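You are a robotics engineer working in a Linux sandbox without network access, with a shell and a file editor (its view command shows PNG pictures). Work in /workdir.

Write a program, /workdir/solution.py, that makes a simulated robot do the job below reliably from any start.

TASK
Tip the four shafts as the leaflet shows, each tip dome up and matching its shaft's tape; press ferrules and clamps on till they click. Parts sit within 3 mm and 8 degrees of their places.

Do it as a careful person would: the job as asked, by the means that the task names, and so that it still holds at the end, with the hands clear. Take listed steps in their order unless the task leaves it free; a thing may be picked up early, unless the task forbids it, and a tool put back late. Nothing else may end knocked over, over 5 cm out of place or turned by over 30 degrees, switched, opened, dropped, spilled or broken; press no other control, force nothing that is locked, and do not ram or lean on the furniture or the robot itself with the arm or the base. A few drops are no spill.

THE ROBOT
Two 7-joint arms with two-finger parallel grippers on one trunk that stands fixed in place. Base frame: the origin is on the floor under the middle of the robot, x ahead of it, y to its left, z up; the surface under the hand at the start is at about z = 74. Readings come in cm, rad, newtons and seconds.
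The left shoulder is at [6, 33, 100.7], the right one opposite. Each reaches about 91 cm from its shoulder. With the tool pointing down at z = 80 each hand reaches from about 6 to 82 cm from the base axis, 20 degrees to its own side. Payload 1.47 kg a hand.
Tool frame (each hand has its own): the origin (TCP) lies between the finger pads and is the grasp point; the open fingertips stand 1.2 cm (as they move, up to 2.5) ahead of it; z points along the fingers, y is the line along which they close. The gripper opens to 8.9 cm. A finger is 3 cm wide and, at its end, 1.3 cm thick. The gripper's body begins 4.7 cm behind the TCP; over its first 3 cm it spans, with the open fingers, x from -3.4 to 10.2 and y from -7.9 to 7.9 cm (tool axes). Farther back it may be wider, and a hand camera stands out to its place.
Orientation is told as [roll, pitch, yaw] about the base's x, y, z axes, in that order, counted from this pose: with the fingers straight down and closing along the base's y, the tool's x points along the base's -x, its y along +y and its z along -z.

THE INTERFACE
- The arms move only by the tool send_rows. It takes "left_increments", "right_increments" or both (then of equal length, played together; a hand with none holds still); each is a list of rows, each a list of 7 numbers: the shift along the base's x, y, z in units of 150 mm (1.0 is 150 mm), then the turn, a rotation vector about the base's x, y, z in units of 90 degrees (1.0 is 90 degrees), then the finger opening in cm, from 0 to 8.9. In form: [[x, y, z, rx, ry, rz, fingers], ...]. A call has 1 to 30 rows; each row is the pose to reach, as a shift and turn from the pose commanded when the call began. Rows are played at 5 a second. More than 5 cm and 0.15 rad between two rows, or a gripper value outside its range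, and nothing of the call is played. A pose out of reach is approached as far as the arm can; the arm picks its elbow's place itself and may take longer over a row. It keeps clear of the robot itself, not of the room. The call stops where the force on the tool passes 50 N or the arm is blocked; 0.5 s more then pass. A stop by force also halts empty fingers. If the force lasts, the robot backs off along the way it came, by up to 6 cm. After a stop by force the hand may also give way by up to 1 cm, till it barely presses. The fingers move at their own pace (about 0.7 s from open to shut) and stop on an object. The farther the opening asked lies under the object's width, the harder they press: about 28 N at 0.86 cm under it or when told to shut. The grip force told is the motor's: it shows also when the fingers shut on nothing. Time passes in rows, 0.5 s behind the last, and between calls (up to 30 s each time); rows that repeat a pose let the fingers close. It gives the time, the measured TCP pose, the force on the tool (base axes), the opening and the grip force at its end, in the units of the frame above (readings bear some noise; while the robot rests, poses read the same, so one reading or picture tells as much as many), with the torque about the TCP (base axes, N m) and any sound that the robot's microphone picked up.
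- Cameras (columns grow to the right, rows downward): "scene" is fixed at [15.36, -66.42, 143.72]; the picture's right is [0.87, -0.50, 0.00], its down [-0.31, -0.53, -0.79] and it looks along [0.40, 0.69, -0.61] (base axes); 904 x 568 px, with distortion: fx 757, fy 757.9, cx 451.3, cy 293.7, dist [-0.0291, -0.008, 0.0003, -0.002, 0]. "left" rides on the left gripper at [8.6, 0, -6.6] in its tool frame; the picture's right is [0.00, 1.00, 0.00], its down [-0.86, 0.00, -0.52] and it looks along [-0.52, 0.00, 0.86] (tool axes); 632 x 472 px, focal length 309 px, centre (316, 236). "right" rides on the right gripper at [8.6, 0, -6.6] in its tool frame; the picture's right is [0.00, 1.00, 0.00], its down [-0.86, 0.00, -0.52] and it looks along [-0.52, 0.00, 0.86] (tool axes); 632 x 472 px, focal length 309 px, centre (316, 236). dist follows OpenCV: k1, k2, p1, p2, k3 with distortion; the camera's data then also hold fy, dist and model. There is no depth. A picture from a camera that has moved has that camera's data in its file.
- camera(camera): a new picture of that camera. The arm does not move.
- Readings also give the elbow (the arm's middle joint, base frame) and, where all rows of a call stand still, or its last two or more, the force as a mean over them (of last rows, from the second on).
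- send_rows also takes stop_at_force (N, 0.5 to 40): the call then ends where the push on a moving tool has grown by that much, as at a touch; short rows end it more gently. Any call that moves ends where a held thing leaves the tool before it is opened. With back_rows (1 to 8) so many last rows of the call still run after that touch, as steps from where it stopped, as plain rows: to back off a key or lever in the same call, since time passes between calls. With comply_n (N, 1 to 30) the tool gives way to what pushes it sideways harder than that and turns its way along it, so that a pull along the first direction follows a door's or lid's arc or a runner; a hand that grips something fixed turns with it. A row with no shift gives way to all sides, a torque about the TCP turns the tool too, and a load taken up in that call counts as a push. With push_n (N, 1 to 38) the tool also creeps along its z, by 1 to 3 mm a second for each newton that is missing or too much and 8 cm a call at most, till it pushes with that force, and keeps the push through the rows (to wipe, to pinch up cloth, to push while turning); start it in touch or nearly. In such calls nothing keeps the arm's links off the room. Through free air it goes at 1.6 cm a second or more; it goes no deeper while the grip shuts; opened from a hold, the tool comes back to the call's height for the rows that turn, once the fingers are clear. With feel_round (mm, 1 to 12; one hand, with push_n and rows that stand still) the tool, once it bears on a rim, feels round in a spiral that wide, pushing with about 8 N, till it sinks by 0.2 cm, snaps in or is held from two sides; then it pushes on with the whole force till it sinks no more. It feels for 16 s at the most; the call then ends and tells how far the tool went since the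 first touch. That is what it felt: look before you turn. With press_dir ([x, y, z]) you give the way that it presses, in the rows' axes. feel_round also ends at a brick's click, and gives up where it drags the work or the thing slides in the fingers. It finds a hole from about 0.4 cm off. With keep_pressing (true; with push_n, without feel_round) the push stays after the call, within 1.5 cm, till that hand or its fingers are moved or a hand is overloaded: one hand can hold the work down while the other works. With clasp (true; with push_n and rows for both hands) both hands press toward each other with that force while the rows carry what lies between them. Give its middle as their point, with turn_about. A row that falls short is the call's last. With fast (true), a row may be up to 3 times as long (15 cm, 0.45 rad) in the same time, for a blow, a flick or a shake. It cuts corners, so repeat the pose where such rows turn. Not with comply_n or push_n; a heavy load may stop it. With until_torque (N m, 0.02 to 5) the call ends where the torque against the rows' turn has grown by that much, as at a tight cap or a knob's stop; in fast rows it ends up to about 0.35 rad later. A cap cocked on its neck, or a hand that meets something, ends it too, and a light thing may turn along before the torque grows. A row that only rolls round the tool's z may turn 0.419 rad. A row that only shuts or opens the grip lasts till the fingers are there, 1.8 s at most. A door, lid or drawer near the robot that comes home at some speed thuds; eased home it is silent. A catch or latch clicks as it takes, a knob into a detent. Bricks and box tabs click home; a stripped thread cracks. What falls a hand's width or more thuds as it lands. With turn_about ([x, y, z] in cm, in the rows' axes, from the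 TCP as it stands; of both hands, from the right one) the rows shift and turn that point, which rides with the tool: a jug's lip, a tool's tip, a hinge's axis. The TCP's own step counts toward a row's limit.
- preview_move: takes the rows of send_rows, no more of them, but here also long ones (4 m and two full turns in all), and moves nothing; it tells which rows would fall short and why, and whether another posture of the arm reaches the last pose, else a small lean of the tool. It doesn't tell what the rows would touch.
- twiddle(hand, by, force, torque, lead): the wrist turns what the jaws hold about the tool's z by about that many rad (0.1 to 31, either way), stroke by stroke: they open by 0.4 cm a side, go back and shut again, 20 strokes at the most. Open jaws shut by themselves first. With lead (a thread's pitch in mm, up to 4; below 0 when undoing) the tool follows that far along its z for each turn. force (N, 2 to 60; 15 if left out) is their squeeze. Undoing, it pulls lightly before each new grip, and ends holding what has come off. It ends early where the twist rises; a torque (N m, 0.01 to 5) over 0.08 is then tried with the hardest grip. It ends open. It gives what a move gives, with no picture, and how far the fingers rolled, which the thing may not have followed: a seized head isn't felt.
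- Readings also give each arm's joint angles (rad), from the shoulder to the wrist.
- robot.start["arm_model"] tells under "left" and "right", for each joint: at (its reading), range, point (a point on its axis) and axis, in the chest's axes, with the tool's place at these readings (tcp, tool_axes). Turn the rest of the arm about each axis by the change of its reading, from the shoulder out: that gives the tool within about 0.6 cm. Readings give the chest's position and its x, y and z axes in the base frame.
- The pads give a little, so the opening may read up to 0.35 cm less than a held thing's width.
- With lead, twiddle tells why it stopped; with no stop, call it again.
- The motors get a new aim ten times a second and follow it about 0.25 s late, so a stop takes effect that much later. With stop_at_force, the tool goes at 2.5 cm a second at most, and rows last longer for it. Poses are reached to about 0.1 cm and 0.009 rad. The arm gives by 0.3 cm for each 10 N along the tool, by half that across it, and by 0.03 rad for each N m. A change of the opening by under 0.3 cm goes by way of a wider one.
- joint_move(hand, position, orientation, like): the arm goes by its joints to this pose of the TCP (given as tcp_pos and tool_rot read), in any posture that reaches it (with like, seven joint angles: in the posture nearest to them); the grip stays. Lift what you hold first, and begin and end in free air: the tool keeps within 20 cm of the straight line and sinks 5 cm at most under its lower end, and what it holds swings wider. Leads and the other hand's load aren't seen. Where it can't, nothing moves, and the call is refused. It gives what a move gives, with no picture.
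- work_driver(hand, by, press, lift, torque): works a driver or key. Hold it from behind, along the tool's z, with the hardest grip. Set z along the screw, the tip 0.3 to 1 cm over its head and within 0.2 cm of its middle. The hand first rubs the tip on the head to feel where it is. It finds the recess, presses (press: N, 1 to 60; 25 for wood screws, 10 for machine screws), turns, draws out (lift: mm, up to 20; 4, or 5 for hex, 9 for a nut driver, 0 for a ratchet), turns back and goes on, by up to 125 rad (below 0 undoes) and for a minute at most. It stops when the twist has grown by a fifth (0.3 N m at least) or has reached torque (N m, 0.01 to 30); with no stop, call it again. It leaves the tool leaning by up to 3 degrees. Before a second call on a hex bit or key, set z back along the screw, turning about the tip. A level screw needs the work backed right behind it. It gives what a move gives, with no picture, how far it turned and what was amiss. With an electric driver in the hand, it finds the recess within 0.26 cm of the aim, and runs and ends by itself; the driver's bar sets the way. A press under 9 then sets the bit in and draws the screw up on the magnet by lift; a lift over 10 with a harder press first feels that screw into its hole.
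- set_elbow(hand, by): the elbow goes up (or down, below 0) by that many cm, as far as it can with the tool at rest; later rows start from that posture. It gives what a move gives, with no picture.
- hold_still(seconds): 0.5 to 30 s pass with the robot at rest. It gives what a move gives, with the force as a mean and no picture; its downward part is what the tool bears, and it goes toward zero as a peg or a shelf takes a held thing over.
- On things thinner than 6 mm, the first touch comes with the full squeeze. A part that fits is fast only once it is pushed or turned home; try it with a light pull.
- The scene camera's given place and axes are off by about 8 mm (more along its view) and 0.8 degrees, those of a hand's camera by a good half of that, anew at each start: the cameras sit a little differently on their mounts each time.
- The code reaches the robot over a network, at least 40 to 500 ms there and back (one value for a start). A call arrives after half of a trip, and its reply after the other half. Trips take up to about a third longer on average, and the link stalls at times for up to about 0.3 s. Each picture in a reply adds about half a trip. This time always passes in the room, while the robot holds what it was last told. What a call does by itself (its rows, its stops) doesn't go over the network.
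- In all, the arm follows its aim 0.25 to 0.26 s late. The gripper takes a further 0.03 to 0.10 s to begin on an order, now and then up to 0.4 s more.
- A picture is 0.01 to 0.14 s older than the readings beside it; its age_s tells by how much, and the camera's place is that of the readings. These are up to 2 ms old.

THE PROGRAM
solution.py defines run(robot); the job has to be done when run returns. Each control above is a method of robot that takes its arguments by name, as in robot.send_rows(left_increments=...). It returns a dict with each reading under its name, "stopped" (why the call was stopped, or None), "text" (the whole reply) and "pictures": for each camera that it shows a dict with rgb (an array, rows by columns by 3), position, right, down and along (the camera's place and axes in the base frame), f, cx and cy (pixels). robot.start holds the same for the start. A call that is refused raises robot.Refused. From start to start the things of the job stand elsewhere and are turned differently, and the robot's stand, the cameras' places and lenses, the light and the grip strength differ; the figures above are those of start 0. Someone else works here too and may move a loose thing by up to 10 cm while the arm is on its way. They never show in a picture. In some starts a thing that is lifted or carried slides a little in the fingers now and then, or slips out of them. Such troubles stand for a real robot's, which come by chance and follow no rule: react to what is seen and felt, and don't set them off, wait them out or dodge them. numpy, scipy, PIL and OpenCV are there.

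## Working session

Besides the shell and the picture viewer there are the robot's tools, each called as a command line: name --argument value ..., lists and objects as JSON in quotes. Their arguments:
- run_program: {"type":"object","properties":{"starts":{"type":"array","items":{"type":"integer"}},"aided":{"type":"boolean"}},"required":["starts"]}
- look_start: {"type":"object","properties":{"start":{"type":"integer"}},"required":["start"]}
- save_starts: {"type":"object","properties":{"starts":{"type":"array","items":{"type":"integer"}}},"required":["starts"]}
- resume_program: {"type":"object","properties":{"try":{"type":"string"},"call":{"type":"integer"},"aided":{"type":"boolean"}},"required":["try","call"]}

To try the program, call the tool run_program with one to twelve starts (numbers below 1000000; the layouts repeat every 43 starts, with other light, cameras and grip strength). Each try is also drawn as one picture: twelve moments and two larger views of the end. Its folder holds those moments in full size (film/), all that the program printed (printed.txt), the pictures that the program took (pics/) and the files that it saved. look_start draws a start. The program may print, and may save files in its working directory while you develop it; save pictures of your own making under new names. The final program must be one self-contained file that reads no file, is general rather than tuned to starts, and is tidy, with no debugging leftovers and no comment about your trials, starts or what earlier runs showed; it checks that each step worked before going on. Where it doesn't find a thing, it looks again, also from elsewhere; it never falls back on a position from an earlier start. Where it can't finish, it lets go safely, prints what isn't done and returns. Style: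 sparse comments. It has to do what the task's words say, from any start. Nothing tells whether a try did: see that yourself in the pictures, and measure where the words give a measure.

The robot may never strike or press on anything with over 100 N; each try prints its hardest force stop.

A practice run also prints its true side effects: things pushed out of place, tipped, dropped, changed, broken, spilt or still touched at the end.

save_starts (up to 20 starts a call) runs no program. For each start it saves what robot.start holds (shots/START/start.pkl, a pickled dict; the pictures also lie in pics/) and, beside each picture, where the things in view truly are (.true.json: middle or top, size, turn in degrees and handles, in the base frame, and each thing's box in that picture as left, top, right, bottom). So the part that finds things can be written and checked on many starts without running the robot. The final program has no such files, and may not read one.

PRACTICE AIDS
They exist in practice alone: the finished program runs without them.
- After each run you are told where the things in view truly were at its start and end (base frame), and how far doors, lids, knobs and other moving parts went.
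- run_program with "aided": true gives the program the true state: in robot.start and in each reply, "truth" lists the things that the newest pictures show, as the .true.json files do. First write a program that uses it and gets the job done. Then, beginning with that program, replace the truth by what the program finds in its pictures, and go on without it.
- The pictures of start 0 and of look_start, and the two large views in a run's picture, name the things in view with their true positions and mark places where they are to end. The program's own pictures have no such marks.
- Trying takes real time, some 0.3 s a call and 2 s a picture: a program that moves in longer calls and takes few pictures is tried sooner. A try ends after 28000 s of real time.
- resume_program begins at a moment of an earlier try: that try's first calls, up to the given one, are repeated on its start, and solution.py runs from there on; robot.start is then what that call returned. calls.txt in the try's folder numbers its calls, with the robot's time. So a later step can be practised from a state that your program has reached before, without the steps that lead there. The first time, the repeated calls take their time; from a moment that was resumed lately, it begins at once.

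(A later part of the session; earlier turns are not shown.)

```bash
cd /workdir; cat src/c_shapes.py src/d_space.py src/e_station.py
```

```text
class Shape:
    """A round body. Rims are (radius, height, facing), walls (radius, from, to); a rim that faces
    neither way is only a line round the body."""

    def __init__(self, radius, half, rims=None, walls=None):
        self.radius, self.half = radius, half
        self.rims = rims or [(radius, half, 1), (radius, -half, -1)]
        self.walls = walls or [(radius, -half, half)]

    def contour(self, eye, centres, axes):
        """Points on the edges seen from eye, steps along them, and which side is outside (0: neither)."""
        height = ((eye - centres) * axes).sum(1, keepdims=True)
        level = eye - centres - height * axes
        toward = unit(level)[:, None]
        beside = np.cross(axes[:, None], toward)
        centres, axes, pieces = centres[:, None], axes[:, None], []
        share = np.linspace(-1, 1, 21)[1::2]

        def graze(radius):
            return np.arccos(np.minimum(1, radius / (np.linalg.norm(level, axis=1, keepdims=True) + 1e-9)))

        def spoke(angle):
            return np.cos(angle)[..., None] * toward + np.sin(angle)[..., None] * beside

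        for radius, at, facing in self.rims:
            near, open_to_eye = graze(radius), facing * (height - at) > 0
            arcs = [(near * share, near, -facing * ~open_to_eye)]
            if facing:
                arcs.append((np.pi + (np.pi - near) * share, (np.pi - near) * open_to_eye, facing * open_to_eye))
            for angle, span, outline in arcs:
                pieces.append((centres + at * axes + radius * spoke(angle), spoke(angle + np.pi / 2) * (0.2 * radius * span[..., None]),
                               -outline * np.ones_like(angle)))
        for (radius, low, high), side in itertools.product(self.walls, (1, -1)):
            at = low + (high - low) * (np.arange(5)[:, None] + 0.5) / 5
            points = centres + at * axes + radius * spoke(side * graze(radius))
            pieces.append((points, axes * np.full((5, 1), (high - low) / 5), np.full(points.shape[:2], -side)))
        return [np.concatenate(column, 1) for column in zip(*pieces)]


FERRULE = Shape(0.64, 0.935)
TIP = Shape(0.675, 0.34)
DOME = 0.18
CLAMP = Shape(1.03, 2.3, [(1.0, 2.2, 1), (1.03, 1.29, 0), (1.03, -1.47, 0), (1.03, -2.32, -1)], [(1.03, 1.29, 2.12), (1.03, -2.32, -1.47)])
SHAFT = Shape(0.64, 0, [(0.39, 7.1, 1), (0.64, 5.7, 0), (0.64, 4.2, 0), (0.64, 3.0, 0)], [(0.39, 6.2, 7.1), (0.64, 3.0, 5.7)])
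FERRULED_SHAFT = Shape(0.64, 0, [(0.64, 7.75, 1), (0.64, 5.7, 0), (0.64, 4.2, 0), (0.64, 3.0, 0)], [(0.64, 3.0, 7.7)])
TIPPED_SHAFT = Shape(0.64, 0, [(0.64, 5.7, 0), (0.64, 4.2, 0), (0.64, 3.0, 0)], [(0.64, 3.0, 7.2)])
SHAFT_FOOT = Shape(0.64, 0, [(0.64, 4.2, 0), (0.64, 3.0, 0)], [(0.64, 3.0, 4.8)])


def shape_of(kind):
    return {"ferrule": FERRULE, "clamp": CLAMP}.get(kind, TIP)


def agreement(views, contour_for, kind=None):
    sums = np.sum([view.match(contour_for(view), kind) for view in views], 0)
    return sums[0] / (sums[1] + 20)


def shape_score(views, shape, centres, axes=UP, kind=None):
    axes = unit(axes) + 0 * centres
    return agreement(views, lambda view: shape.contour(view.eye, centres, axes), kind)
class Solid:
    """A box, or a cylinder along its own z."""

    def __init__(self, centre, half, axes=np.eye(3), rounded=False):
        self.centre, self.half, self.axes, self.rounded = np.array(centre, float), np.array(half, float), axes, rounded
        self.span = np.abs(axes) @ self.half

    def distance(self, points):
        d = np.abs((points - self.centre) @ self.axes)
        d = np.stack([np.hypot(d[:, 0], d[:, 1]), d[:, 2]], 1) - self.half[1:] if self.rounded else d - self.half
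        return np.linalg.norm(np.maximum(d, 0), axis=1) + np.minimum(d.max(1), 0)

    def hit(self, eye, rays):
        """How far along each ray from the eye the solid's box begins; 999 where it is missed."""
        start, rays = ((eye - self.centre) @ self.axes).astype(np.float32), rays @ self.axes.astype(np.float32) + 1e-9
        near, far = 0, 999
        for k in range(3):
            ends = [(side * float(self.half[k]) - start[k]) / rays[..., k] for side in (-1, 1)]
            near, far = np.maximum(near, np.minimum(*ends)), np.minimum(far, np.maximum(*ends))
        return np.where(near < far, near, 999).astype(np.float32)


def clearance(points, solids, cap=1.0):
    """The least distance from the points to any solid, up to cap."""
    least, low, high = cap, points.min(0), points.max(0)
    for solid in solids:
        reach = solid.span + max(least, 0)
        if (solid.centre - reach < high).all() and (solid.centre + reach > low).all():
            near = points[points[:, 2] < solid.centre[2] + reach[2]]
            near = near[(np.abs(near - solid.centre) < reach).all(1)]
            if len(near):
                least = min(least, solid.distance(near).min())
    return least


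def box_skin(x, y, z, spacing):
    lines = [np.linspace(low, high, int(np.ceil((high - low) / spacing)) + 1) for low, high in (x, y, z)]
    skin = np.ones([len(line) for line in lines], bool)
    skin[1:-1, 1:-1, 1:-1] = False
    return np.stack(np.meshgrid(*lines, indexing="ij"), -1)[skin]


FINGER_SKIN = np.vstack([box_skin((-1.5, 1.5), (0, 1.3), (-4, 0), 0.4), box_skin((-1.5, 1.5), (0, 2.8), (-6.5, -4), 0.8)])
BODY_SKIN = np.vstack([
    box_skin((-1.5, 1.5), (-7.9, 7.9), (-8, -4.4), 1.0), box_skin((-3.5, 3.5), (-5.3, 5.3), (-8, -4.7), 1.0),
    box_skin((-5.6, 4.5), (-5.3, 5.3), (-19, -7.7), 1.5), box_skin((6.8, 10.4), (-2, 2), (-9.5, -4.7), 1.0),
    box_skin((4.5, 9), (-1, 1), (-15, -9), 1.5), box_skin((-8, 8), (-8, 8), (-31, -19), 3.0)])
REACH = 69.0


def finger_points(pose, opening):
    finger = FINGER_SKIN + [0, opening / 2, finger_reach(opening)]
    return pose[:3] + np.vstack([finger, finger * [1, -1, 1]]) @ tool_axes(*pose[3:]).T


def body_points(pose):
    return pose[:3] + BODY_SKIN @ tool_axes(*pose[3:]).T


def strain(hand, pose):
    """The distance from the shoulder to the wrist."""
    return np.linalg.norm(pose[:3] - 24.7 * tool_axes(*pose[3:])[:, 2] - [6, 33 * hand.left, 100.7])
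TABLE = 74.0
SHAFT_OFFSETS = np.array([-10.5, -3.5, 3.5, 10.5])
OWN_WIDTH = 17.3
RACK_HALF = np.array([3.1, 15.0, 1.5])
BOARD_HALF = np.array([7.0, 10.8, 0.5])
RIDGE_AT, RIDGE_HALF = np.array([-5.0, 0.0, 1.35]), np.array([0.6, 10.0, 0.35])
# A shaft's stack counts its ferrule, tip and clamp; these are the heights of its top.
STACK_TOPS = (7.1, 7.75, 8.55, 9.6)
PEGS = [(np.array([u, v, 1.3]), radius) for u, radius in ((-0.2, 0.33), (4.8, 0.6)) for v in (-8.1, -2.7, 2.7, 8.1)]


def spot_rack(views):
    """The middle and yaw of the rack: four dark tapes in a row on a strip of pale wood."""
    cell = 0.2
    xs, ys = np.arange(25, 85, cell), np.arange(-42, 42, cell)
    ground = np.stack(np.meshgrid(xs, ys, [TABLE + 3.4], indexing="ij"), -1)[:, :, 0]
    seen = np.array([view.sees(ground) for view in views])
    red = np.array([np.log(view.colour(ground)[..., 0] + 0.08) for view in views])
    red = blur(((red * seen).sum(0) / (seen.sum(0) + 1e-3)).astype(np.float32), 1)

    def at(u, v, yaw):
        dx, dy, _ = turn(yaw) @ [u, v, 0] / cell
        return cv2.warpAffine(red, np.float32([[1, 0, -dy], [0, 1, -dx]]), red.shape[::-1], borderMode=cv2.BORDER_REPLICATE)

    best = (0.25, None, None)
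    for yaw in np.arange(-30, 31, 1.5):
        wood = np.sort([at(-0.8, v + side, yaw) for v in SHAFT_OFFSETS for side in (-3, -1.8, 1.8, 3)], 0)[2]
        score = wood - np.sort([at(-0.4, v, yaw) for v in SHAFT_OFFSETS], 0)[2:].mean(0)
        i, j = np.unravel_index(score.argmax(), score.shape)
        if score[i, j] > best[0]:
            best = (score[i, j], np.array([xs[i], ys[j], TABLE]), yaw)
    return best[1:]


def rim_of(half, count):
    """Points round the top of a box, and the steps between them."""
    corners = np.array([[-1, -1, 1], [1, -1, 1], [1, 1, 1], [-1, 1, 1]]) * half
    steps = (np.roll(corners, -1, 0) - corners) / count
    return (corners + steps * (np.arange(count) + 0.5)[:, None, None]).reshape(-1, 3), np.tile(steps, (count, 1))


def placed(points, poses):
    """The points under each of the poses (x, y, z, yaw)."""
    return np.einsum("sij,pj->spi", Rotation.from_euler("z", poses[:, 3:], degrees=True).as_matrix(), points) + poses[:, None, :3]


class Station:
    """The rack with its shafts, the loose board before it and the leaflet behind it."""

    def __init__(self, middle, yaw):
        self.place(np.array([*middle, yaw]))
        self.board = np.array([*self.point(-13.1, 0), yaw])
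        self.slid, self.leaflet, self.tapes, self.stacks = np.zeros(3), 8.0, [], [0, 0, 0, 0]

    def place(self, pose):
        self.middle, self.axes, self.table, self.yaw = pose[:3], turn(pose[3]), pose[2], pose[3]
        self.shafts = placed(np.outer(SHAFT_OFFSETS, [0, 1, 0]), pose[None])[0]

    def fit_shafts(self, views):
        def in_row(poses):
            feet = placed(np.outer(SHAFT_OFFSETS, [0, 1, 0]), poses)
            return shape_score(views, SHAFT, feet.reshape(-1, 3)).reshape(-1, 4).mean(1)

        fits = [maximise(in_row, [*self.middle, self.yaw], [0.25, 0.25, 0.15, 0.7], 12) for _ in range(2)]
        pose, self.quality = max(fits, key=lambda fit: fit[1])
        if abs(pose[2] - TABLE) < 0.3:
            pose[2] = TABLE
        self.place(pose)
        self.board[2] = self.table

    def needs(self, shaft):
        """The parts that a shaft still lacks, in their order."""
        return ["ferrule", self.tapes[shaft], "clamp"][self.stacks[shaft]:]

    def wanted(self):
        return [kind for shaft in range(4) for kind in self.needs(shaft)]

    def top(self, shaft):
        return self.shafts[shaft] + STACK_TOPS[self.stacks[shaft]] * UP

    def is_on(self, shaft, point):
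        return np.linalg.norm((point - self.shafts[shaft])[:2]) < 1.8 and point[2] > self.table + 5.8

    def is_abroad(self, points):
        return np.abs(self.local(points)[..., 1]) > OWN_WIDTH

    def point(self, u, v, height=0.0):
        return self.middle + self.axes @ [u, v, height]

    def local(self, points):
        return (points - self.middle) @ self.axes

    def on_board(self, point):
        return self.board[:3] + turn(self.board[3]) @ point

    def fit_board(self, views):
        rim, rim_steps = rim_of(BOARD_HALF, 16)
        ridge, ridge_steps = rim_of(RIDGE_HALF, 8)
        rim = rim + [0, 0, BOARD_HALF[2]]
        points, steps = np.vstack([rim, ridge + RIDGE_AT]), np.vstack([rim_steps, ridge_steps])
        outward = unit(np.cross(rim_steps, UP))
        greens = [blur(view.rgb[..., 1], 2) for view in views]

        def contrast(poses):
            total = 0
            for (view, green), gap in itertools.product(zip(views, greens), (0.3, 1.0, 2.0)):
                inside, outside = (view.project(placed(rim + side * gap * outward, poses)) for side in (-1, 1))
                seen = sample(view.clear, inside) * sample(view.clear, outside)
                total = total + (seen * (sample(green, inside) - sample(green, outside))).mean(1)
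            return total

        def edges(poses):
            contour = placed(points, poses), placed(steps, poses * [0, 0, 0, 1]), None
            return agreement(views, lambda view: contour)

        rough, _ = max((maximise(contrast, self.board, [reach, 2 * reach, 0, 4 * reach], 12) for reach in (0.5, 2)), key=lambda fit: fit[1])
        self.board, _ = maximise(edges, rough, [0.15, 0.15, 0, 0.6], 12)

    def fit_leaflet(self, views):
        """How far behind the shafts the white of the leaflet begins."""
        back = np.arange(7, 12, 0.2)
        ground = np.array([[self.point(u, v) for v in range(-14, 15, 2)] for u in back])
        seen = sum(view.sees(ground) for view in views) + 1e-3
        white = sum(view.sees(ground) * sample(view.likeness("ferrule"), view.project(ground)) for view in views) / seen
        self.leaflet = back[np.argmax(np.append((white > 0.5).sum(1)[:-1] >= 3, True))] - 0.4

    def read_tapes(self, views):
        fits = np.zeros((4, 4))
        for (k, foot), view in itertools.product(enumerate(self.shafts), views):
            level = (view.eye - foot) * [1, 1, 0]
            tape = foot + 0.64 * unit(level) + np.outer([3.4, 3.6, 3.8], UP)
            if np.linalg.norm(level) > 0.4 * (view.eye - foot)[2]:
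                fits[k] += [(view.sees(tape) * sample(view.likeness(colour), view.project(tape))).sum() for colour in TIP_COLOURS]
        order = max(itertools.permutations(range(4)), key=lambda order: fits[range(4), order].sum())
        self.tapes = [TIP_COLOURS[k] for k in order]

    def board_colour(self, views):
        spots = np.array([self.on_board([u, v, 1]) for u in np.arange(-3.5, 6, 0.5) for v in np.arange(-9.5, 10, 0.5)])
        return np.median(np.vstack([view.colour(spots)[view.sees(spots) > 0.99] for view in views]), 0)

    def board_solids(self):
        axes = turn(self.board[3])
        return ([Solid(self.on_board([0, 0, BOARD_HALF[2]]), BOARD_HALF, axes), Solid(self.on_board(RIDGE_AT), RIDGE_HALF, axes)]
                + [Solid(self.on_board(at), [radius, radius, 0.3], rounded=True) for at, radius in PEGS])

    def shaft_solids(self):
        return [Solid(foot, [1.1 if stack == 3 else 0.7] * 2 + [STACK_TOPS[stack]], rounded=True) for foot, stack in zip(self.shafts, self.stacks)]

    def blinds(self):
        return [Solid(self.point(0, 0, RACK_HALF[2]), RACK_HALF, self.axes)] + self.board_solids()[:2]

    def yards(self, left, right):
        """The neighbours' places on either side, up to these heights."""
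        return [Solid(self.point(0, side * (OWN_WIDTH + 30)), [28, 30, height], self.axes) for side, height in ((1, left), (-1, right))]

    def fixed_solids(self):
        leaning = self.axes @ Rotation.from_euler("y", 30, degrees=True).as_matrix()
        return ([Solid(self.point(0, 0, -5), [60, 80, 5], self.axes), Solid(self.point(0, 0, RACK_HALF[2]), RACK_HALF, self.axes),
                 Solid(self.point(self.leaflet, 0) + leaning @ [5, 0, 15.5], [5, 70, 15.5], leaning)]
                + [Solid(self.point(-3.3, v, 1.5), [0.3, 0.6, 0.6], self.axes) for v in (-13.6, 13.6)])
```

```bash
cd /workdir; cat src/f_parts.py src/g_bench.py
```

```text
RING = np.array([turn(angle)[:2, 0] for angle in range(0, 360, 30)])
DISC = np.array([spot for spot in itertools.product(np.linspace(-1, 1, 21), repeat=2) if np.hypot(*spot) <= 1])


class Part:
    """A loose part. Its axis points to the end that belongs on top, where that is known."""

    def __init__(self, kind, centre, axis, score, known_way=False):
        self.kind, self.centre, self.axis, self.score, self.known_way = kind, centre, axis, score, known_way
        self.shape = shape_of(kind)

    @property
    def lean(self):
        return np.degrees(np.arccos(np.clip(self.axis[2], -1, 1)))

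    @property
    def bottom(self):
        return self.centre[2] - drop(self.shape, self.axis)

    def solid(self):
        side = unit(np.cross(self.axis, [0.6, 0.8, 0.1]))
        half = [self.shape.radius, self.shape.radius, self.shape.half + (DOME if self.shape is TIP else 0)]
        return Solid(self.centre, half, np.column_stack([side, np.cross(self.axis, side), self.axis]), rounded=True)

    def disc(self, spots, end):
        """Points on an end face, from spots on the unit disc."""
        return self.centre + np.column_stack([self.shape.radius * spots, np.full(len(spots), end * self.shape.half)]) @ self.solid().axes.T

    def skin(self):
        return np.vstack([self.disc(RING, end) for end in (-1, 0, 1)])

    def moved(self, rotation, shift):
        return Part(self.kind, rotation @ self.centre + shift, rotation @ self.axis, self.score, self.known_way)


def among(part, others):
    """How many of the others are of the part's kind and at its place."""
    return sum(other.kind == part.kind and np.linalg.norm(other.centre - part.centre) < 1.2 for other in others)


def drop(shape, axes):
    """How far below its middle a body reaches."""
    return shape.half * np.abs(axes[..., 2]) + shape.radius * np.hypot(axes[..., 0], axes[..., 1])


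def find_seeds(views, station, kind, count, near=None, reach=0.0):
    """The places where the views agree on a blob of the part's colour, strongest first."""
    cell, size = 0.2, shape_of(kind).radius
    us, vs, heights = np.arange(-26, station.leaflet + 2, cell), np.arange(-30, 30, cell), np.arange(0.5, 5.8, 0.4)
    if reach:
        us, vs = (middle + np.arange(-reach - 2, reach + 2, cell) for middle in station.local(near)[:2])
        heights = np.arange(max(near[2] - station.table - 2, 0.5), near[2] - station.table + 2.2, 0.4)
    grid = station.middle + np.stack(np.meshgrid(heights, us, vs, indexing="ij"), -1)[..., [1, 2, 0]] @ station.axes.T
    total = seen = 0
    for view in views:
        both = sample(np.dstack([view.likeness(kind) * view.clear, view.clear]), view.project(grid))
        total, seen = total + both[..., 0], seen + both[..., 1]
    mean = (total / np.maximum(seen, 2.5)).astype(np.float32)
    strength = np.array([blur(level, 0.4 * size / cell) - blur(level, 1.6 * size / cell) for level in mean])
    for foot in station.shafts:
        strength[(np.linalg.norm((grid - foot)[..., :2], axis=-1) < 1.3) & (grid[..., 2] < foot[2] + 6.3)] = 0
    strength[:, us > station.leaflet - 0.4] = 0
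    if reach:
        strength[:, np.linalg.norm((grid[0] - near)[..., :2], axis=-1) > reach] = 0
    seeds = []
    while len(seeds) < count and strength.max() > 0.1:
        seeds.append(grid.reshape(-1, 3)[strength.argmax()])
        strength[:, np.linalg.norm((grid[0] - seeds[-1])[..., :2], axis=-1) < 1.8 * size] = 0
    return seeds


def evidence(views, station, kind, poses, slips=None):
    """How much outline the views bear out for each pose, less a little for hovering in the air."""
    shape, axes = shape_of(kind), unit(poses[:, 3:6])
    total = size = 0
    for k, view in enumerate(views):
        scale = view.focal / np.linalg.norm(view.eye - poses[:, :3].mean(0))
        borne, shown = view.match(shape.contour(view.eye, poses[:, :3], axes), kind, 0 if slips is None else scale * slips[:, k, None])
        total, size = total + borne - 0.3 * shown, size + scale * (7 * shape.radius + 4 * shape.half) * (1.4 if shape is CLAMP else 1)
    hover = np.abs((poses[:, 2] - drop(shape, axes))[:, None] - station.table - [0, 1, 1.65, 3]).min(1)
    return total / size - 0.06 * np.clip(hover - 0.1, 0, 0.4)


def judged(views, kind, pose):
    return Part(kind, pose[:3], unit(pose[3:6]), shape_score(views, shape_of(kind), pose[None, :3], pose[3:6], kind)[0])


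def fit_part(views, station, kind, seed):
    """The pose of a part near the seed that best explains the views."""
    shape = shape_of(kind)
    views = [view for view in views if view.sees(seed) > 0.5]
    if len(views) < 2:
        return Part(kind, seed, UP, 0.0)
    blobs = [blur(view.likeness(kind), 0.4 * shape.radius * view.focal / np.linalg.norm(view.eye - seed)) for view in views]
    inset = max(shape.half - 0.5, 0.2)

    def filled(poses):
        spine = poses[:, None, :3] + np.array([[-inset], [0], [inset]]) * unit(poses[:, None, 3:])
        return np.mean([sample(blob, view.project(spine)) for view, blob in zip(views, blobs)], (0, 2))

    def score(poses):
        return evidence(views, station, kind, poses) + 0.1 * np.minimum(filled(poses) - 0.5, 0)

    axes = rng.standard_normal((6000, 3))
    axes[:1000] *= [0, 0, 1]
    axes[1000:3000] *= [1, 1, 0]
    axes = unit(axes)
    poses = np.hstack([seed + inset * rng.uniform(-1.3, 1.3, (6000, 1)).clip(-1, 1) * axes + 0.25 * rng.standard_normal(axes.shape), axes])
    fill, fits = filled(poses), []
    spread = np.array([0.15, 0.15, 0.2] + [0.1 / shape.half ** 0.7] * 3)
    for family, free, tries in ((slice(0, 1000), [0, 0, 0], 1), (slice(1000, 3000), [1, 1, 0], 1), (slice(3000, None), [1, 1, 1], 2)):
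        some = poses[family][np.argsort(-fill[family])[:250]]
        scores = score(some)
        for _ in range(tries):
            start = some[scores.argmax()]
            fits.append(maximise(score, start, spread * [1, 1, 1, *free], 9, 70))
            scores[np.abs(some[:, 3:] @ start[3:]) > 0.9] -= 0.1
    pose, _ = max(fits, key=lambda fit: fit[1])
    return judged(views, kind, maximise(score, [*pose[:3], *unit(pose[3:])], [0.05] * 6, 8, 70)[0])


def refine_part(views, station, part):
    """Fits the pose anew from close views, each of which may be a little out of register."""
    def score(poses):
        slips = poses[:, 6:].reshape(len(poses), -1, 2)
        return evidence(views, station, part.kind, poses, slips) - 1.2 * (slips ** 2).mean((1, 2))

    def polish(pose, reach, rounds):
        return maximise(score, pose, reach * np.array([0.1] * 3 + [0.15 / part.shape.half ** 0.5] * 3 + [0.04] * 2 * len(views)), rounds, 140)

    starts = [part.axis] + ([unit(part.axis + 0.6 * turn(yaw)[0]) for yaw in (0, 90, 180, 270)] if part.shape is TIP else [-part.axis])
    pose, _ = max((polish([*part.centre, *axis] + [0, 0] * len(views), 1, 9) for axis in starts), key=lambda fit: fit[1])
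    pose, _ = polish(pose, 0.4, 10)
    for view, slip in zip(views, pose[6:].reshape(-1, 2)):
        view.centre = view.centre + slip * view.focal / np.linalg.norm(view.eye - pose[:3])
    return judged(views, part.kind, pose)


def end_faces(views, part, end):
    """The log brightness over one end of the part, in each view that shows it."""
    face = part.disc(0.76 * DISC, end)
    return [np.log(view.colour(face).max(1) + 0.02) for view in views
            if end * unit(view.eye - part.centre) @ part.axis > 0.35 and view.sees(face).mean() > 0.95]


def roughness(faces):
    """How uneven an end looks beyond a smooth shading: about 0.01 if it is closed, and 0.1 if it is open."""
    terms = np.column_stack([DISC, np.ones(len(DISC))])
    return np.median([np.median(np.abs(face - terms @ np.linalg.lstsq(terms, face, rcond=None)[0])) for face in faces])


def dome_shading(faces):
    """How much a tip's face darkens toward its rim: about 0.035 on a dome, and next to nothing on the flat."""
    terms = np.column_stack([(DISC ** 2).sum(1), DISC, np.ones(len(DISC))])
    return -np.median([np.linalg.lstsq(terms, face, rcond=None)[0][0] for face in faces])


def bulge(view, tip, end):
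    """How far one end of a tip bulges in a side view, beyond the curve that a flat end would show."""
    middle, across, out = tip.centre + end * TIP.half * tip.axis, np.linspace(-0.8, 0.8, 21), end * tip.axis
    sight = unit(middle - view.eye)
    arcs = np.array(list(itertools.product(np.arange(-0.3, 0.45, 0.02), np.arange(-0.1, 0.11, 0.02), np.arange(0, 0.25, 0.01))))
    line = middle + np.outer(TIP.radius * across, unit(np.cross(out, sight))) + (arcs @ [across ** 0, across, 0.25 - across ** 2])[..., None] * out
    step = np.linalg.norm(view.colour(line + 0.03 * out) - view.colour(line - 0.03 * out), axis=-1)
    inside, outside = (sample(view.likeness(tip.kind), view.project(line + side * 0.1 * out)) for side in (-1, 1))
    best = (np.sqrt(step) * (0.2 + np.maximum(inside - outside, 0))).mean(1).argmax()
    note("  bulge", end, arcs[best], round(sight @ tip.axis, 2))  # DEV
    return arcs[best, 2] - 0.42 * abs(sight @ tip.axis)


def dome_profile(view, tip):
    """About 1 if a side view shows the dome toward the tip's axis, and -1 if at its other end."""
    return (bulge(view, tip, 1) - bulge(view, tip, -1)) / 0.12


def find_top(views, part, before):
    """Turns the part's axis to the end that belongs on top: a tip's dome, or the closed end of the others."""
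    votes = [0.8 * before.axis @ part.axis] if before.known_way and among(part, [before]) else []
    for end in (1, -1):
        faces = end_faces(views, part, end)
        if faces and part.shape is not TIP:
            votes.append(end * np.log(0.045 / (roughness(faces) + 1e-3)))
        elif faces and end * part.axis[2] > 0.5:
            votes.append(end * np.clip((dome_shading(faces) - 0.008) / 0.012, -1, 1))
    if part.shape is TIP:
        votes += [dome_profile(view, part) for view in views if abs(unit(view.eye - part.centre) @ part.axis) < 0.15]
    note("  top votes", part.kind, part.axis, np.array(votes))  # DEV
    part.known_way = abs(sum(votes)) > 0.5
    if (sum(votes) if votes else part.axis @ before.axis) < 0:
        part.axis = -part.axis


def has_its_colour(views, part):
    points = np.vstack([part.disc(0.7 * RING, end) for end in ((-0.75, 0.75) if part.shape is CLAMP else (0,))])
    share = max(np.average(sample(view.likeness(part.kind), view.project(points)), weights=view.sees(points) + 1e-6) for view in views)
    note("  colour", part.kind, round(share, 2))  # DEV
    return share > (0.12 if part.shape is FERRULE else 0.45)
OVERVIEWS = [((30, 12, 114), 0, -5), ((32, 0, 110), 0, 0), ((34, -10, 114), 25, -10)]
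# Close views, as the hand's tilt, how far above the picture's middle the part shows, and its distance.
CLOSE_VIEWS = [(20, 11, 14.5), (10, 10, 16.5), (0, 8, 19.5), (-15, 5, 22)]
# How well the pictures bear out a part that is plainly there, and one that barely shows.
SURE = {FERRULE: 0.6, CLAMP: 0.48, TIP: 0.55}
FAINT = {FERRULE: 0.4, CLAMP: 0.35, TIP: 0.4}
LAYER = 6.2


class Bench:
    """What is known of the work place, and how the hands get about it and look at it."""

    def __init__(self, robot):
        self.hands = [Hand(robot, "right"), Hand(robot, "left")]
        self.hand = self.station = None
        self.parts, self.clutter = [], []
        # Finds that proved to be no parts, finds that are the neighbours', failed grasps, and things that came in the way.
        self.mistakes, self.foreign, self.blocked, self.alarms = [], [], [], []

    def solids(self, without=None):
        station = self.station
        return (station.fixed_solids() + station.board_solids() + station.shaft_solids()
                + [part.solid() for part in self.parts if part is not without])

    def airspace(self):
        """What a hand on its way keeps clear of: the fixed things, and a layer that covers all loose ones."""
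        station = self.station
        layers = [Solid(station.point(0, 0), [28, 80, LAYER], station.axes)] + station.yards(7, 7)
        return station.fixed_solids() + station.shaft_solids() + layers + [part.solid() for part in self.perched()]

    def perched(self):
        """The loose parts that sit on a shaft."""
        return [part for part in self.parts if any(self.station.is_on(shaft, part.centre) for shaft in range(4))]

    def hand_points(self, pose, openings=()):
        hand = self.hand
        points = [finger_points(pose, opening)[::3] for opening in (hand.width, *openings)] + [body_points(pose)]
        if hand.grasp:
            points.append(hand.grasp.load.moved(tool_axes(*pose[3:]), pose[:3]).skin())
        return np.vstack(points)

    def above(self, pose):
        """The pose raised until the hand and its load are over all loose things."""
        return pose + [0, 0, max(self.station.table + LAYER + 0.7 - self.hand_points(pose)[:, 2].min(), 2.0), 0, 0]

    def is_free(self, pose, solids, openings=()):
        return clearance(self.hand_points(pose, openings), solids, 0.6) >= 0.6

    def rise(self, openings=()):
        """Goes straight up until the hand is over everything, also with its fingers at these openings."""
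        hand, solids = self.hand, self.airspace()
        height = next((height for height in np.arange(0, 14, 0.5) if self.is_free(hand.pose + [0, 0, height, 0, 0], solids, openings)), 6)
        if height:
            hand.follow([hand.pose + [0, 0, height, 0, 0]], step=1.5, hold=0)

    def open_to(self, width):
        if width != self.hand.width:
            self.rise(np.linspace(self.hand.width, width, 5)[1:])
            self.hand.grip(width)

    def route(self, goal, start=None):
        """The lowest clear path up, across and down to the goal, or None."""
        start = self.hand.pose if start is None else start
        solids, hub = self.airspace(), self.station.point(-11, 0)
        for rise, by_hub in sorted(itertools.product((0, 1, 2, 4, 6, 8, 11, 15, 20), (False, True)), key=lambda way: way[0] + 7 * way[1]):
            level = max(start[2], goal[2]) + rise
            places = [(start, start)] + [(hub, start), (hub, goal)] * by_hub + [(goal, goal)]
            across = [np.array([*place[:2], level, *attitude[3:]]) for place, attitude in places]
            if all(self.is_free(pose, solids) for pose in between(across[0], across, 2, 10)):
                return across + [goal]
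        return None

    def try_travel(self, goal):
        self.hand.trim()
        path = self.route(goal) if strain(self.hand, goal) < REACH else None
        if not path or not self.hand.can_follow(path):
            return False
        self.hand.move(path, hold=2)
        return True

    def travel(self, goal):
        if not self.try_travel(goal):
            raise OutOfReach("no way to the next place")

    def withdraw(self, hand, level):
        """Goes up and back from the work as far as the arm allows."""
        x, y, z, yaw, tilt = hand.pose
        hand.follow([[x, y, max(z, level - 12), yaw, tilt], [min(x, 42), y, max(z, level), yaw, tilt]], hold=0)

    def untwist(self):
        """Brings a twisted arm back to the easy posture; says whether it was twisted."""
        twisted = self.hand.twisted
        if twisted:
            note("untwist", self.hand.read("joint angles"))  # DEV
            self.withdraw(self.hand, 104)
            self.hand.untwist()
        return twisted

    def park(self, hand):
        if hand is self.hand:
            self.untwist()
        self.withdraw(hand, 102 if self.station else 112)
        hand.move([[30, 48 * hand.left, 112, 60 * hand.left, 0]])

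    def use(self, hand):
        if hand is not self.hand:
            if self.hand:
                self.park(self.hand)
            self.hand = hand
            hand.grip(OPEN)
        if not hand.ready:
            self.get_ready()

    def overview(self, shift):
        hand, pictures = self.hand, []
        for (x, y, z), yaw, tilt in OVERVIEWS:
            hand.follow([camera_pose(np.array([x, y * hand.left, z]) + shift, yaw * hand.left, tilt)], hold=2)
            pictures.append(hand.picture())
        return pictures

    def find_rack(self):
        hand = self.hand = self.hands[0]
        for shift in ([0, 0, 0], [6, 0, 0], [0, 8, 2], [0, -8, 2]):
            pictures = self.overview(shift)
            fit_mount(hand, pictures)
            middle, yaw = spot_rack([View(picture, hand) for picture in pictures])
            if middle is not None:
                self.station = Station(middle, yaw)
                return
        raise Trouble("the rack was not found")

    def get_ready(self):
        """Calibrates the hand's camera while it looks the place over."""
        hand = self.hand
        pictures = self.overview([0, 0, 0])
        survey = self.survey_pictures(0)
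        fit_mount(hand, pictures + survey)
        views = [View(picture, hand) for picture in survey]
        align(views)
        if not self.station.tapes:
            self.station.fit_shafts(views)
        self.station.fit_board(views)
        hand.gains = BOARD_COLOUR / self.station.board_colour(views)
        hand.ready = True
        note("ready", hand.side, hand.mount * [1, 1, 1, 57, 57, 57], hand.gains, len(survey), self.station.middle, self.station.quality, self.station.board)  # DEV
        self.take_stock(survey)

    def survey_pictures(self, spread):
        hand, station, pictures = self.hand, self.station, []
        self.untwist()
        places = [(u, v) for k, v in enumerate(np.array([-15, -5, 5, 15]) * (1 + 0.35 * spread) * -hand.left) for u in (-18, -2)[::1 - k % 2 * 2]]
        for u, v in places:
            for pull, yaw in itertools.product((0, 4, 8, 12), hand.left * np.array([90, 120, 60, 150, 30, 0])):
                eye = station.point(u + spread, v, 25)
                eye = eye + pull * unit(([6, 33 * hand.left, 0] - eye) * [1, 1, 0])
                toward = turn(yaw)[:, 0] @ (station.point(-10, 0.1 * spread * v) - eye)
                pose = camera_pose(eye, yaw, np.clip(-27 + 0.9 * toward, -45, 10))
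                if self.is_free(pose, self.airspace()) and self.try_travel(pose):
                    pictures.append(hand.picture())
                    break
        return pictures

    def survey(self, spread=0):
        self.open_to(OPEN)
        self.take_stock(self.survey_pictures(spread))

    def take_stock(self, pictures):
        """Finds the board, the loose parts and the neighbours' things in the pictures of a survey."""
        station = self.station
        views = [View(picture, self.hand) for picture in pictures]
        points, _ = align(views)
        station.fit_board(views)
        if not station.tapes:
            station.fit_leaflet(views)
            station.read_tapes(views)
        for view in views:
            view.hide_behind(station.blinds())
        wanted, known, self.parts = station.wanted(), self.parts, self.perched()
        for part in self.parts:
            if part.kind in wanted:
                wanted.remove(part.kind)
        found = [fit_part(views, station, kind, seed) for kind in dict.fromkeys(wanted)
                 for seed in find_seeds(views, station, kind, wanted.count(kind) + 4)]
        for part in sorted(found, key=lambda part: -part.score + SURE[part.shape] - 0.08 * among(part, known) + self.doubt(part)):
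            taken = station.shaft_solids() + [other.solid() for other in self.parts]
            if part.kind in wanted and self.is_credible(part) and clearance(part.centre[None], taken) > 0.3:
                self.parts.append(part)
                wanted.remove(part.kind)
        if not wanted and not any(station.is_abroad(part.centre) for part in self.parts):
            self.foreign += [part for part in found if station.is_abroad(part.centre)]
        local = station.local(points)
        raised = points[station.is_abroad(points) & (local[:, 2] > 0.5) & (local[:, 2] < 7) & (local[:, 0] < station.leaflet - 1)]
        self.clutter = [point for point in raised if (np.linalg.norm(raised - point, axis=1) < 0.8).sum() > 2]
        note("stock", station.tapes, station.leaflet, station.board, len(self.clutter), "missing", wanted, *[f"\n   {p.kind} {p.centre} {p.lean:.0f} {p.score:.2f}" + "?" * (p not in self.parts) for p in self.parts + [p for p in found if p not in self.parts and p.score > 0.5]])  # DEV

    def doubt(self, part):
        return 0.3 * self.station.is_abroad(part.centre) + 0.12 * among(part, self.mistakes)

    def is_credible(self, part):
        """Whether a find may be one of the job's parts; in a neighbour's place it must be plain to see, and new there."""
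        if self.station.is_abroad(part.centre):
            return part.score > SURE[part.shape] + 0.03 and part.bottom < self.station.table + 1.5 and not among(part, self.foreign)
        return part.score > FAINT[part.shape]

    def close_view(self, part, taken):
        """A close picture of the part from a side that adds to the views taken, or None."""
        hand, skin = self.hand, part.skin()
        blockers = self.solids(part)[1:]
        blockers += [Solid(point, [0.4] * 3) for point in self.clutter if 1.2 < part.solid().distance(point[None])[0] < 6]
        options = []
        for yaw, (tilt, up, distance) in itertools.product(range(-30, 300, 15), CLOSE_VIEWS):
            yaw, sight = yaw * hand.left, np.radians(CAMERA_PITCH - up)
            toward = tool_axes(yaw, tilt) @ [-np.sin(sight), 0, np.cos(sight)]
            alike = max([toward @ unit(part.centre - view.eye) for view in taken], default=0.6)
            end_on = abs(toward @ part.axis) * (-2 if len(taken) % 2 else 1) * (50 < part.lean < 130)
            travel = abs(yaw - hand.pose[3]) / 600 + max(abs(yaw * hand.left - 100) - 100, 0) / 150
            if alike < 0.99:
                options.append(((distance - 14) / 25 + 3 * max(alike - 0.6, 0) + travel - end_on, (part.centre - distance * toward, yaw, tilt)))

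        def hidden(option):
            pose = camera_pose(*option)
            if strain(hand, pose) > REACH or not self.is_free(pose, self.airspace()):
                return np.inf
            return 2 * np.mean(np.min([solid.hit(option[0], skin - option[0]) for solid in blockers], 0) < 0.96)

        for _, option in itertools.islice(cheapest(options, hidden), 6):
            if self.try_travel(camera_pose(*option)):
                view = hand.look()
                view.hide_behind(self.station.blinds() + [other.solid() for other in self.parts if other is not part])
                return view
        return None

    def inspect(self, part):
        """Measures the part from close by, following it if it has moved a little; False if it is not there."""
        self.open_to(OPEN)
        views, seen, sure = [], part, SURE[part.shape]
        while len(views) < 5:
            self.untwist()
            view = self.close_view(seen, views)
            if not view:
                break
            views.append(view)
            if len(views) < 3:
                continue
            seeds = [seen.centre] + find_seeds(views, self.station, part.kind, 1, seen.centre, 2.2)
            fits = [fit_part(views, self.station, part.kind, seed) for seed in seeds]
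            seen = refine_part(views, self.station, max(fits, key=lambda fit: fit.score))
            find_top(views, seen, part)
            note("inspect", len(views), seen.kind, seen.centre, seen.axis, round(seen.lean), round(seen.score, 2), seen.known_way, truth_near(seen.centre))  # DEV
            if seen.score < sure - 0.25 or (seen.score > sure - 0.05 and seen.known_way):
                break
        if seen is part:
            raise OutOfReach(f"no way to look at the {part.kind}")
        if not self.is_credible(seen) or not has_its_colour(views, seen):
            return False
        part.centre, part.axis, part.score, part.known_way = seen.centre, seen.axis, seen.score, seen.known_way
        return True
```

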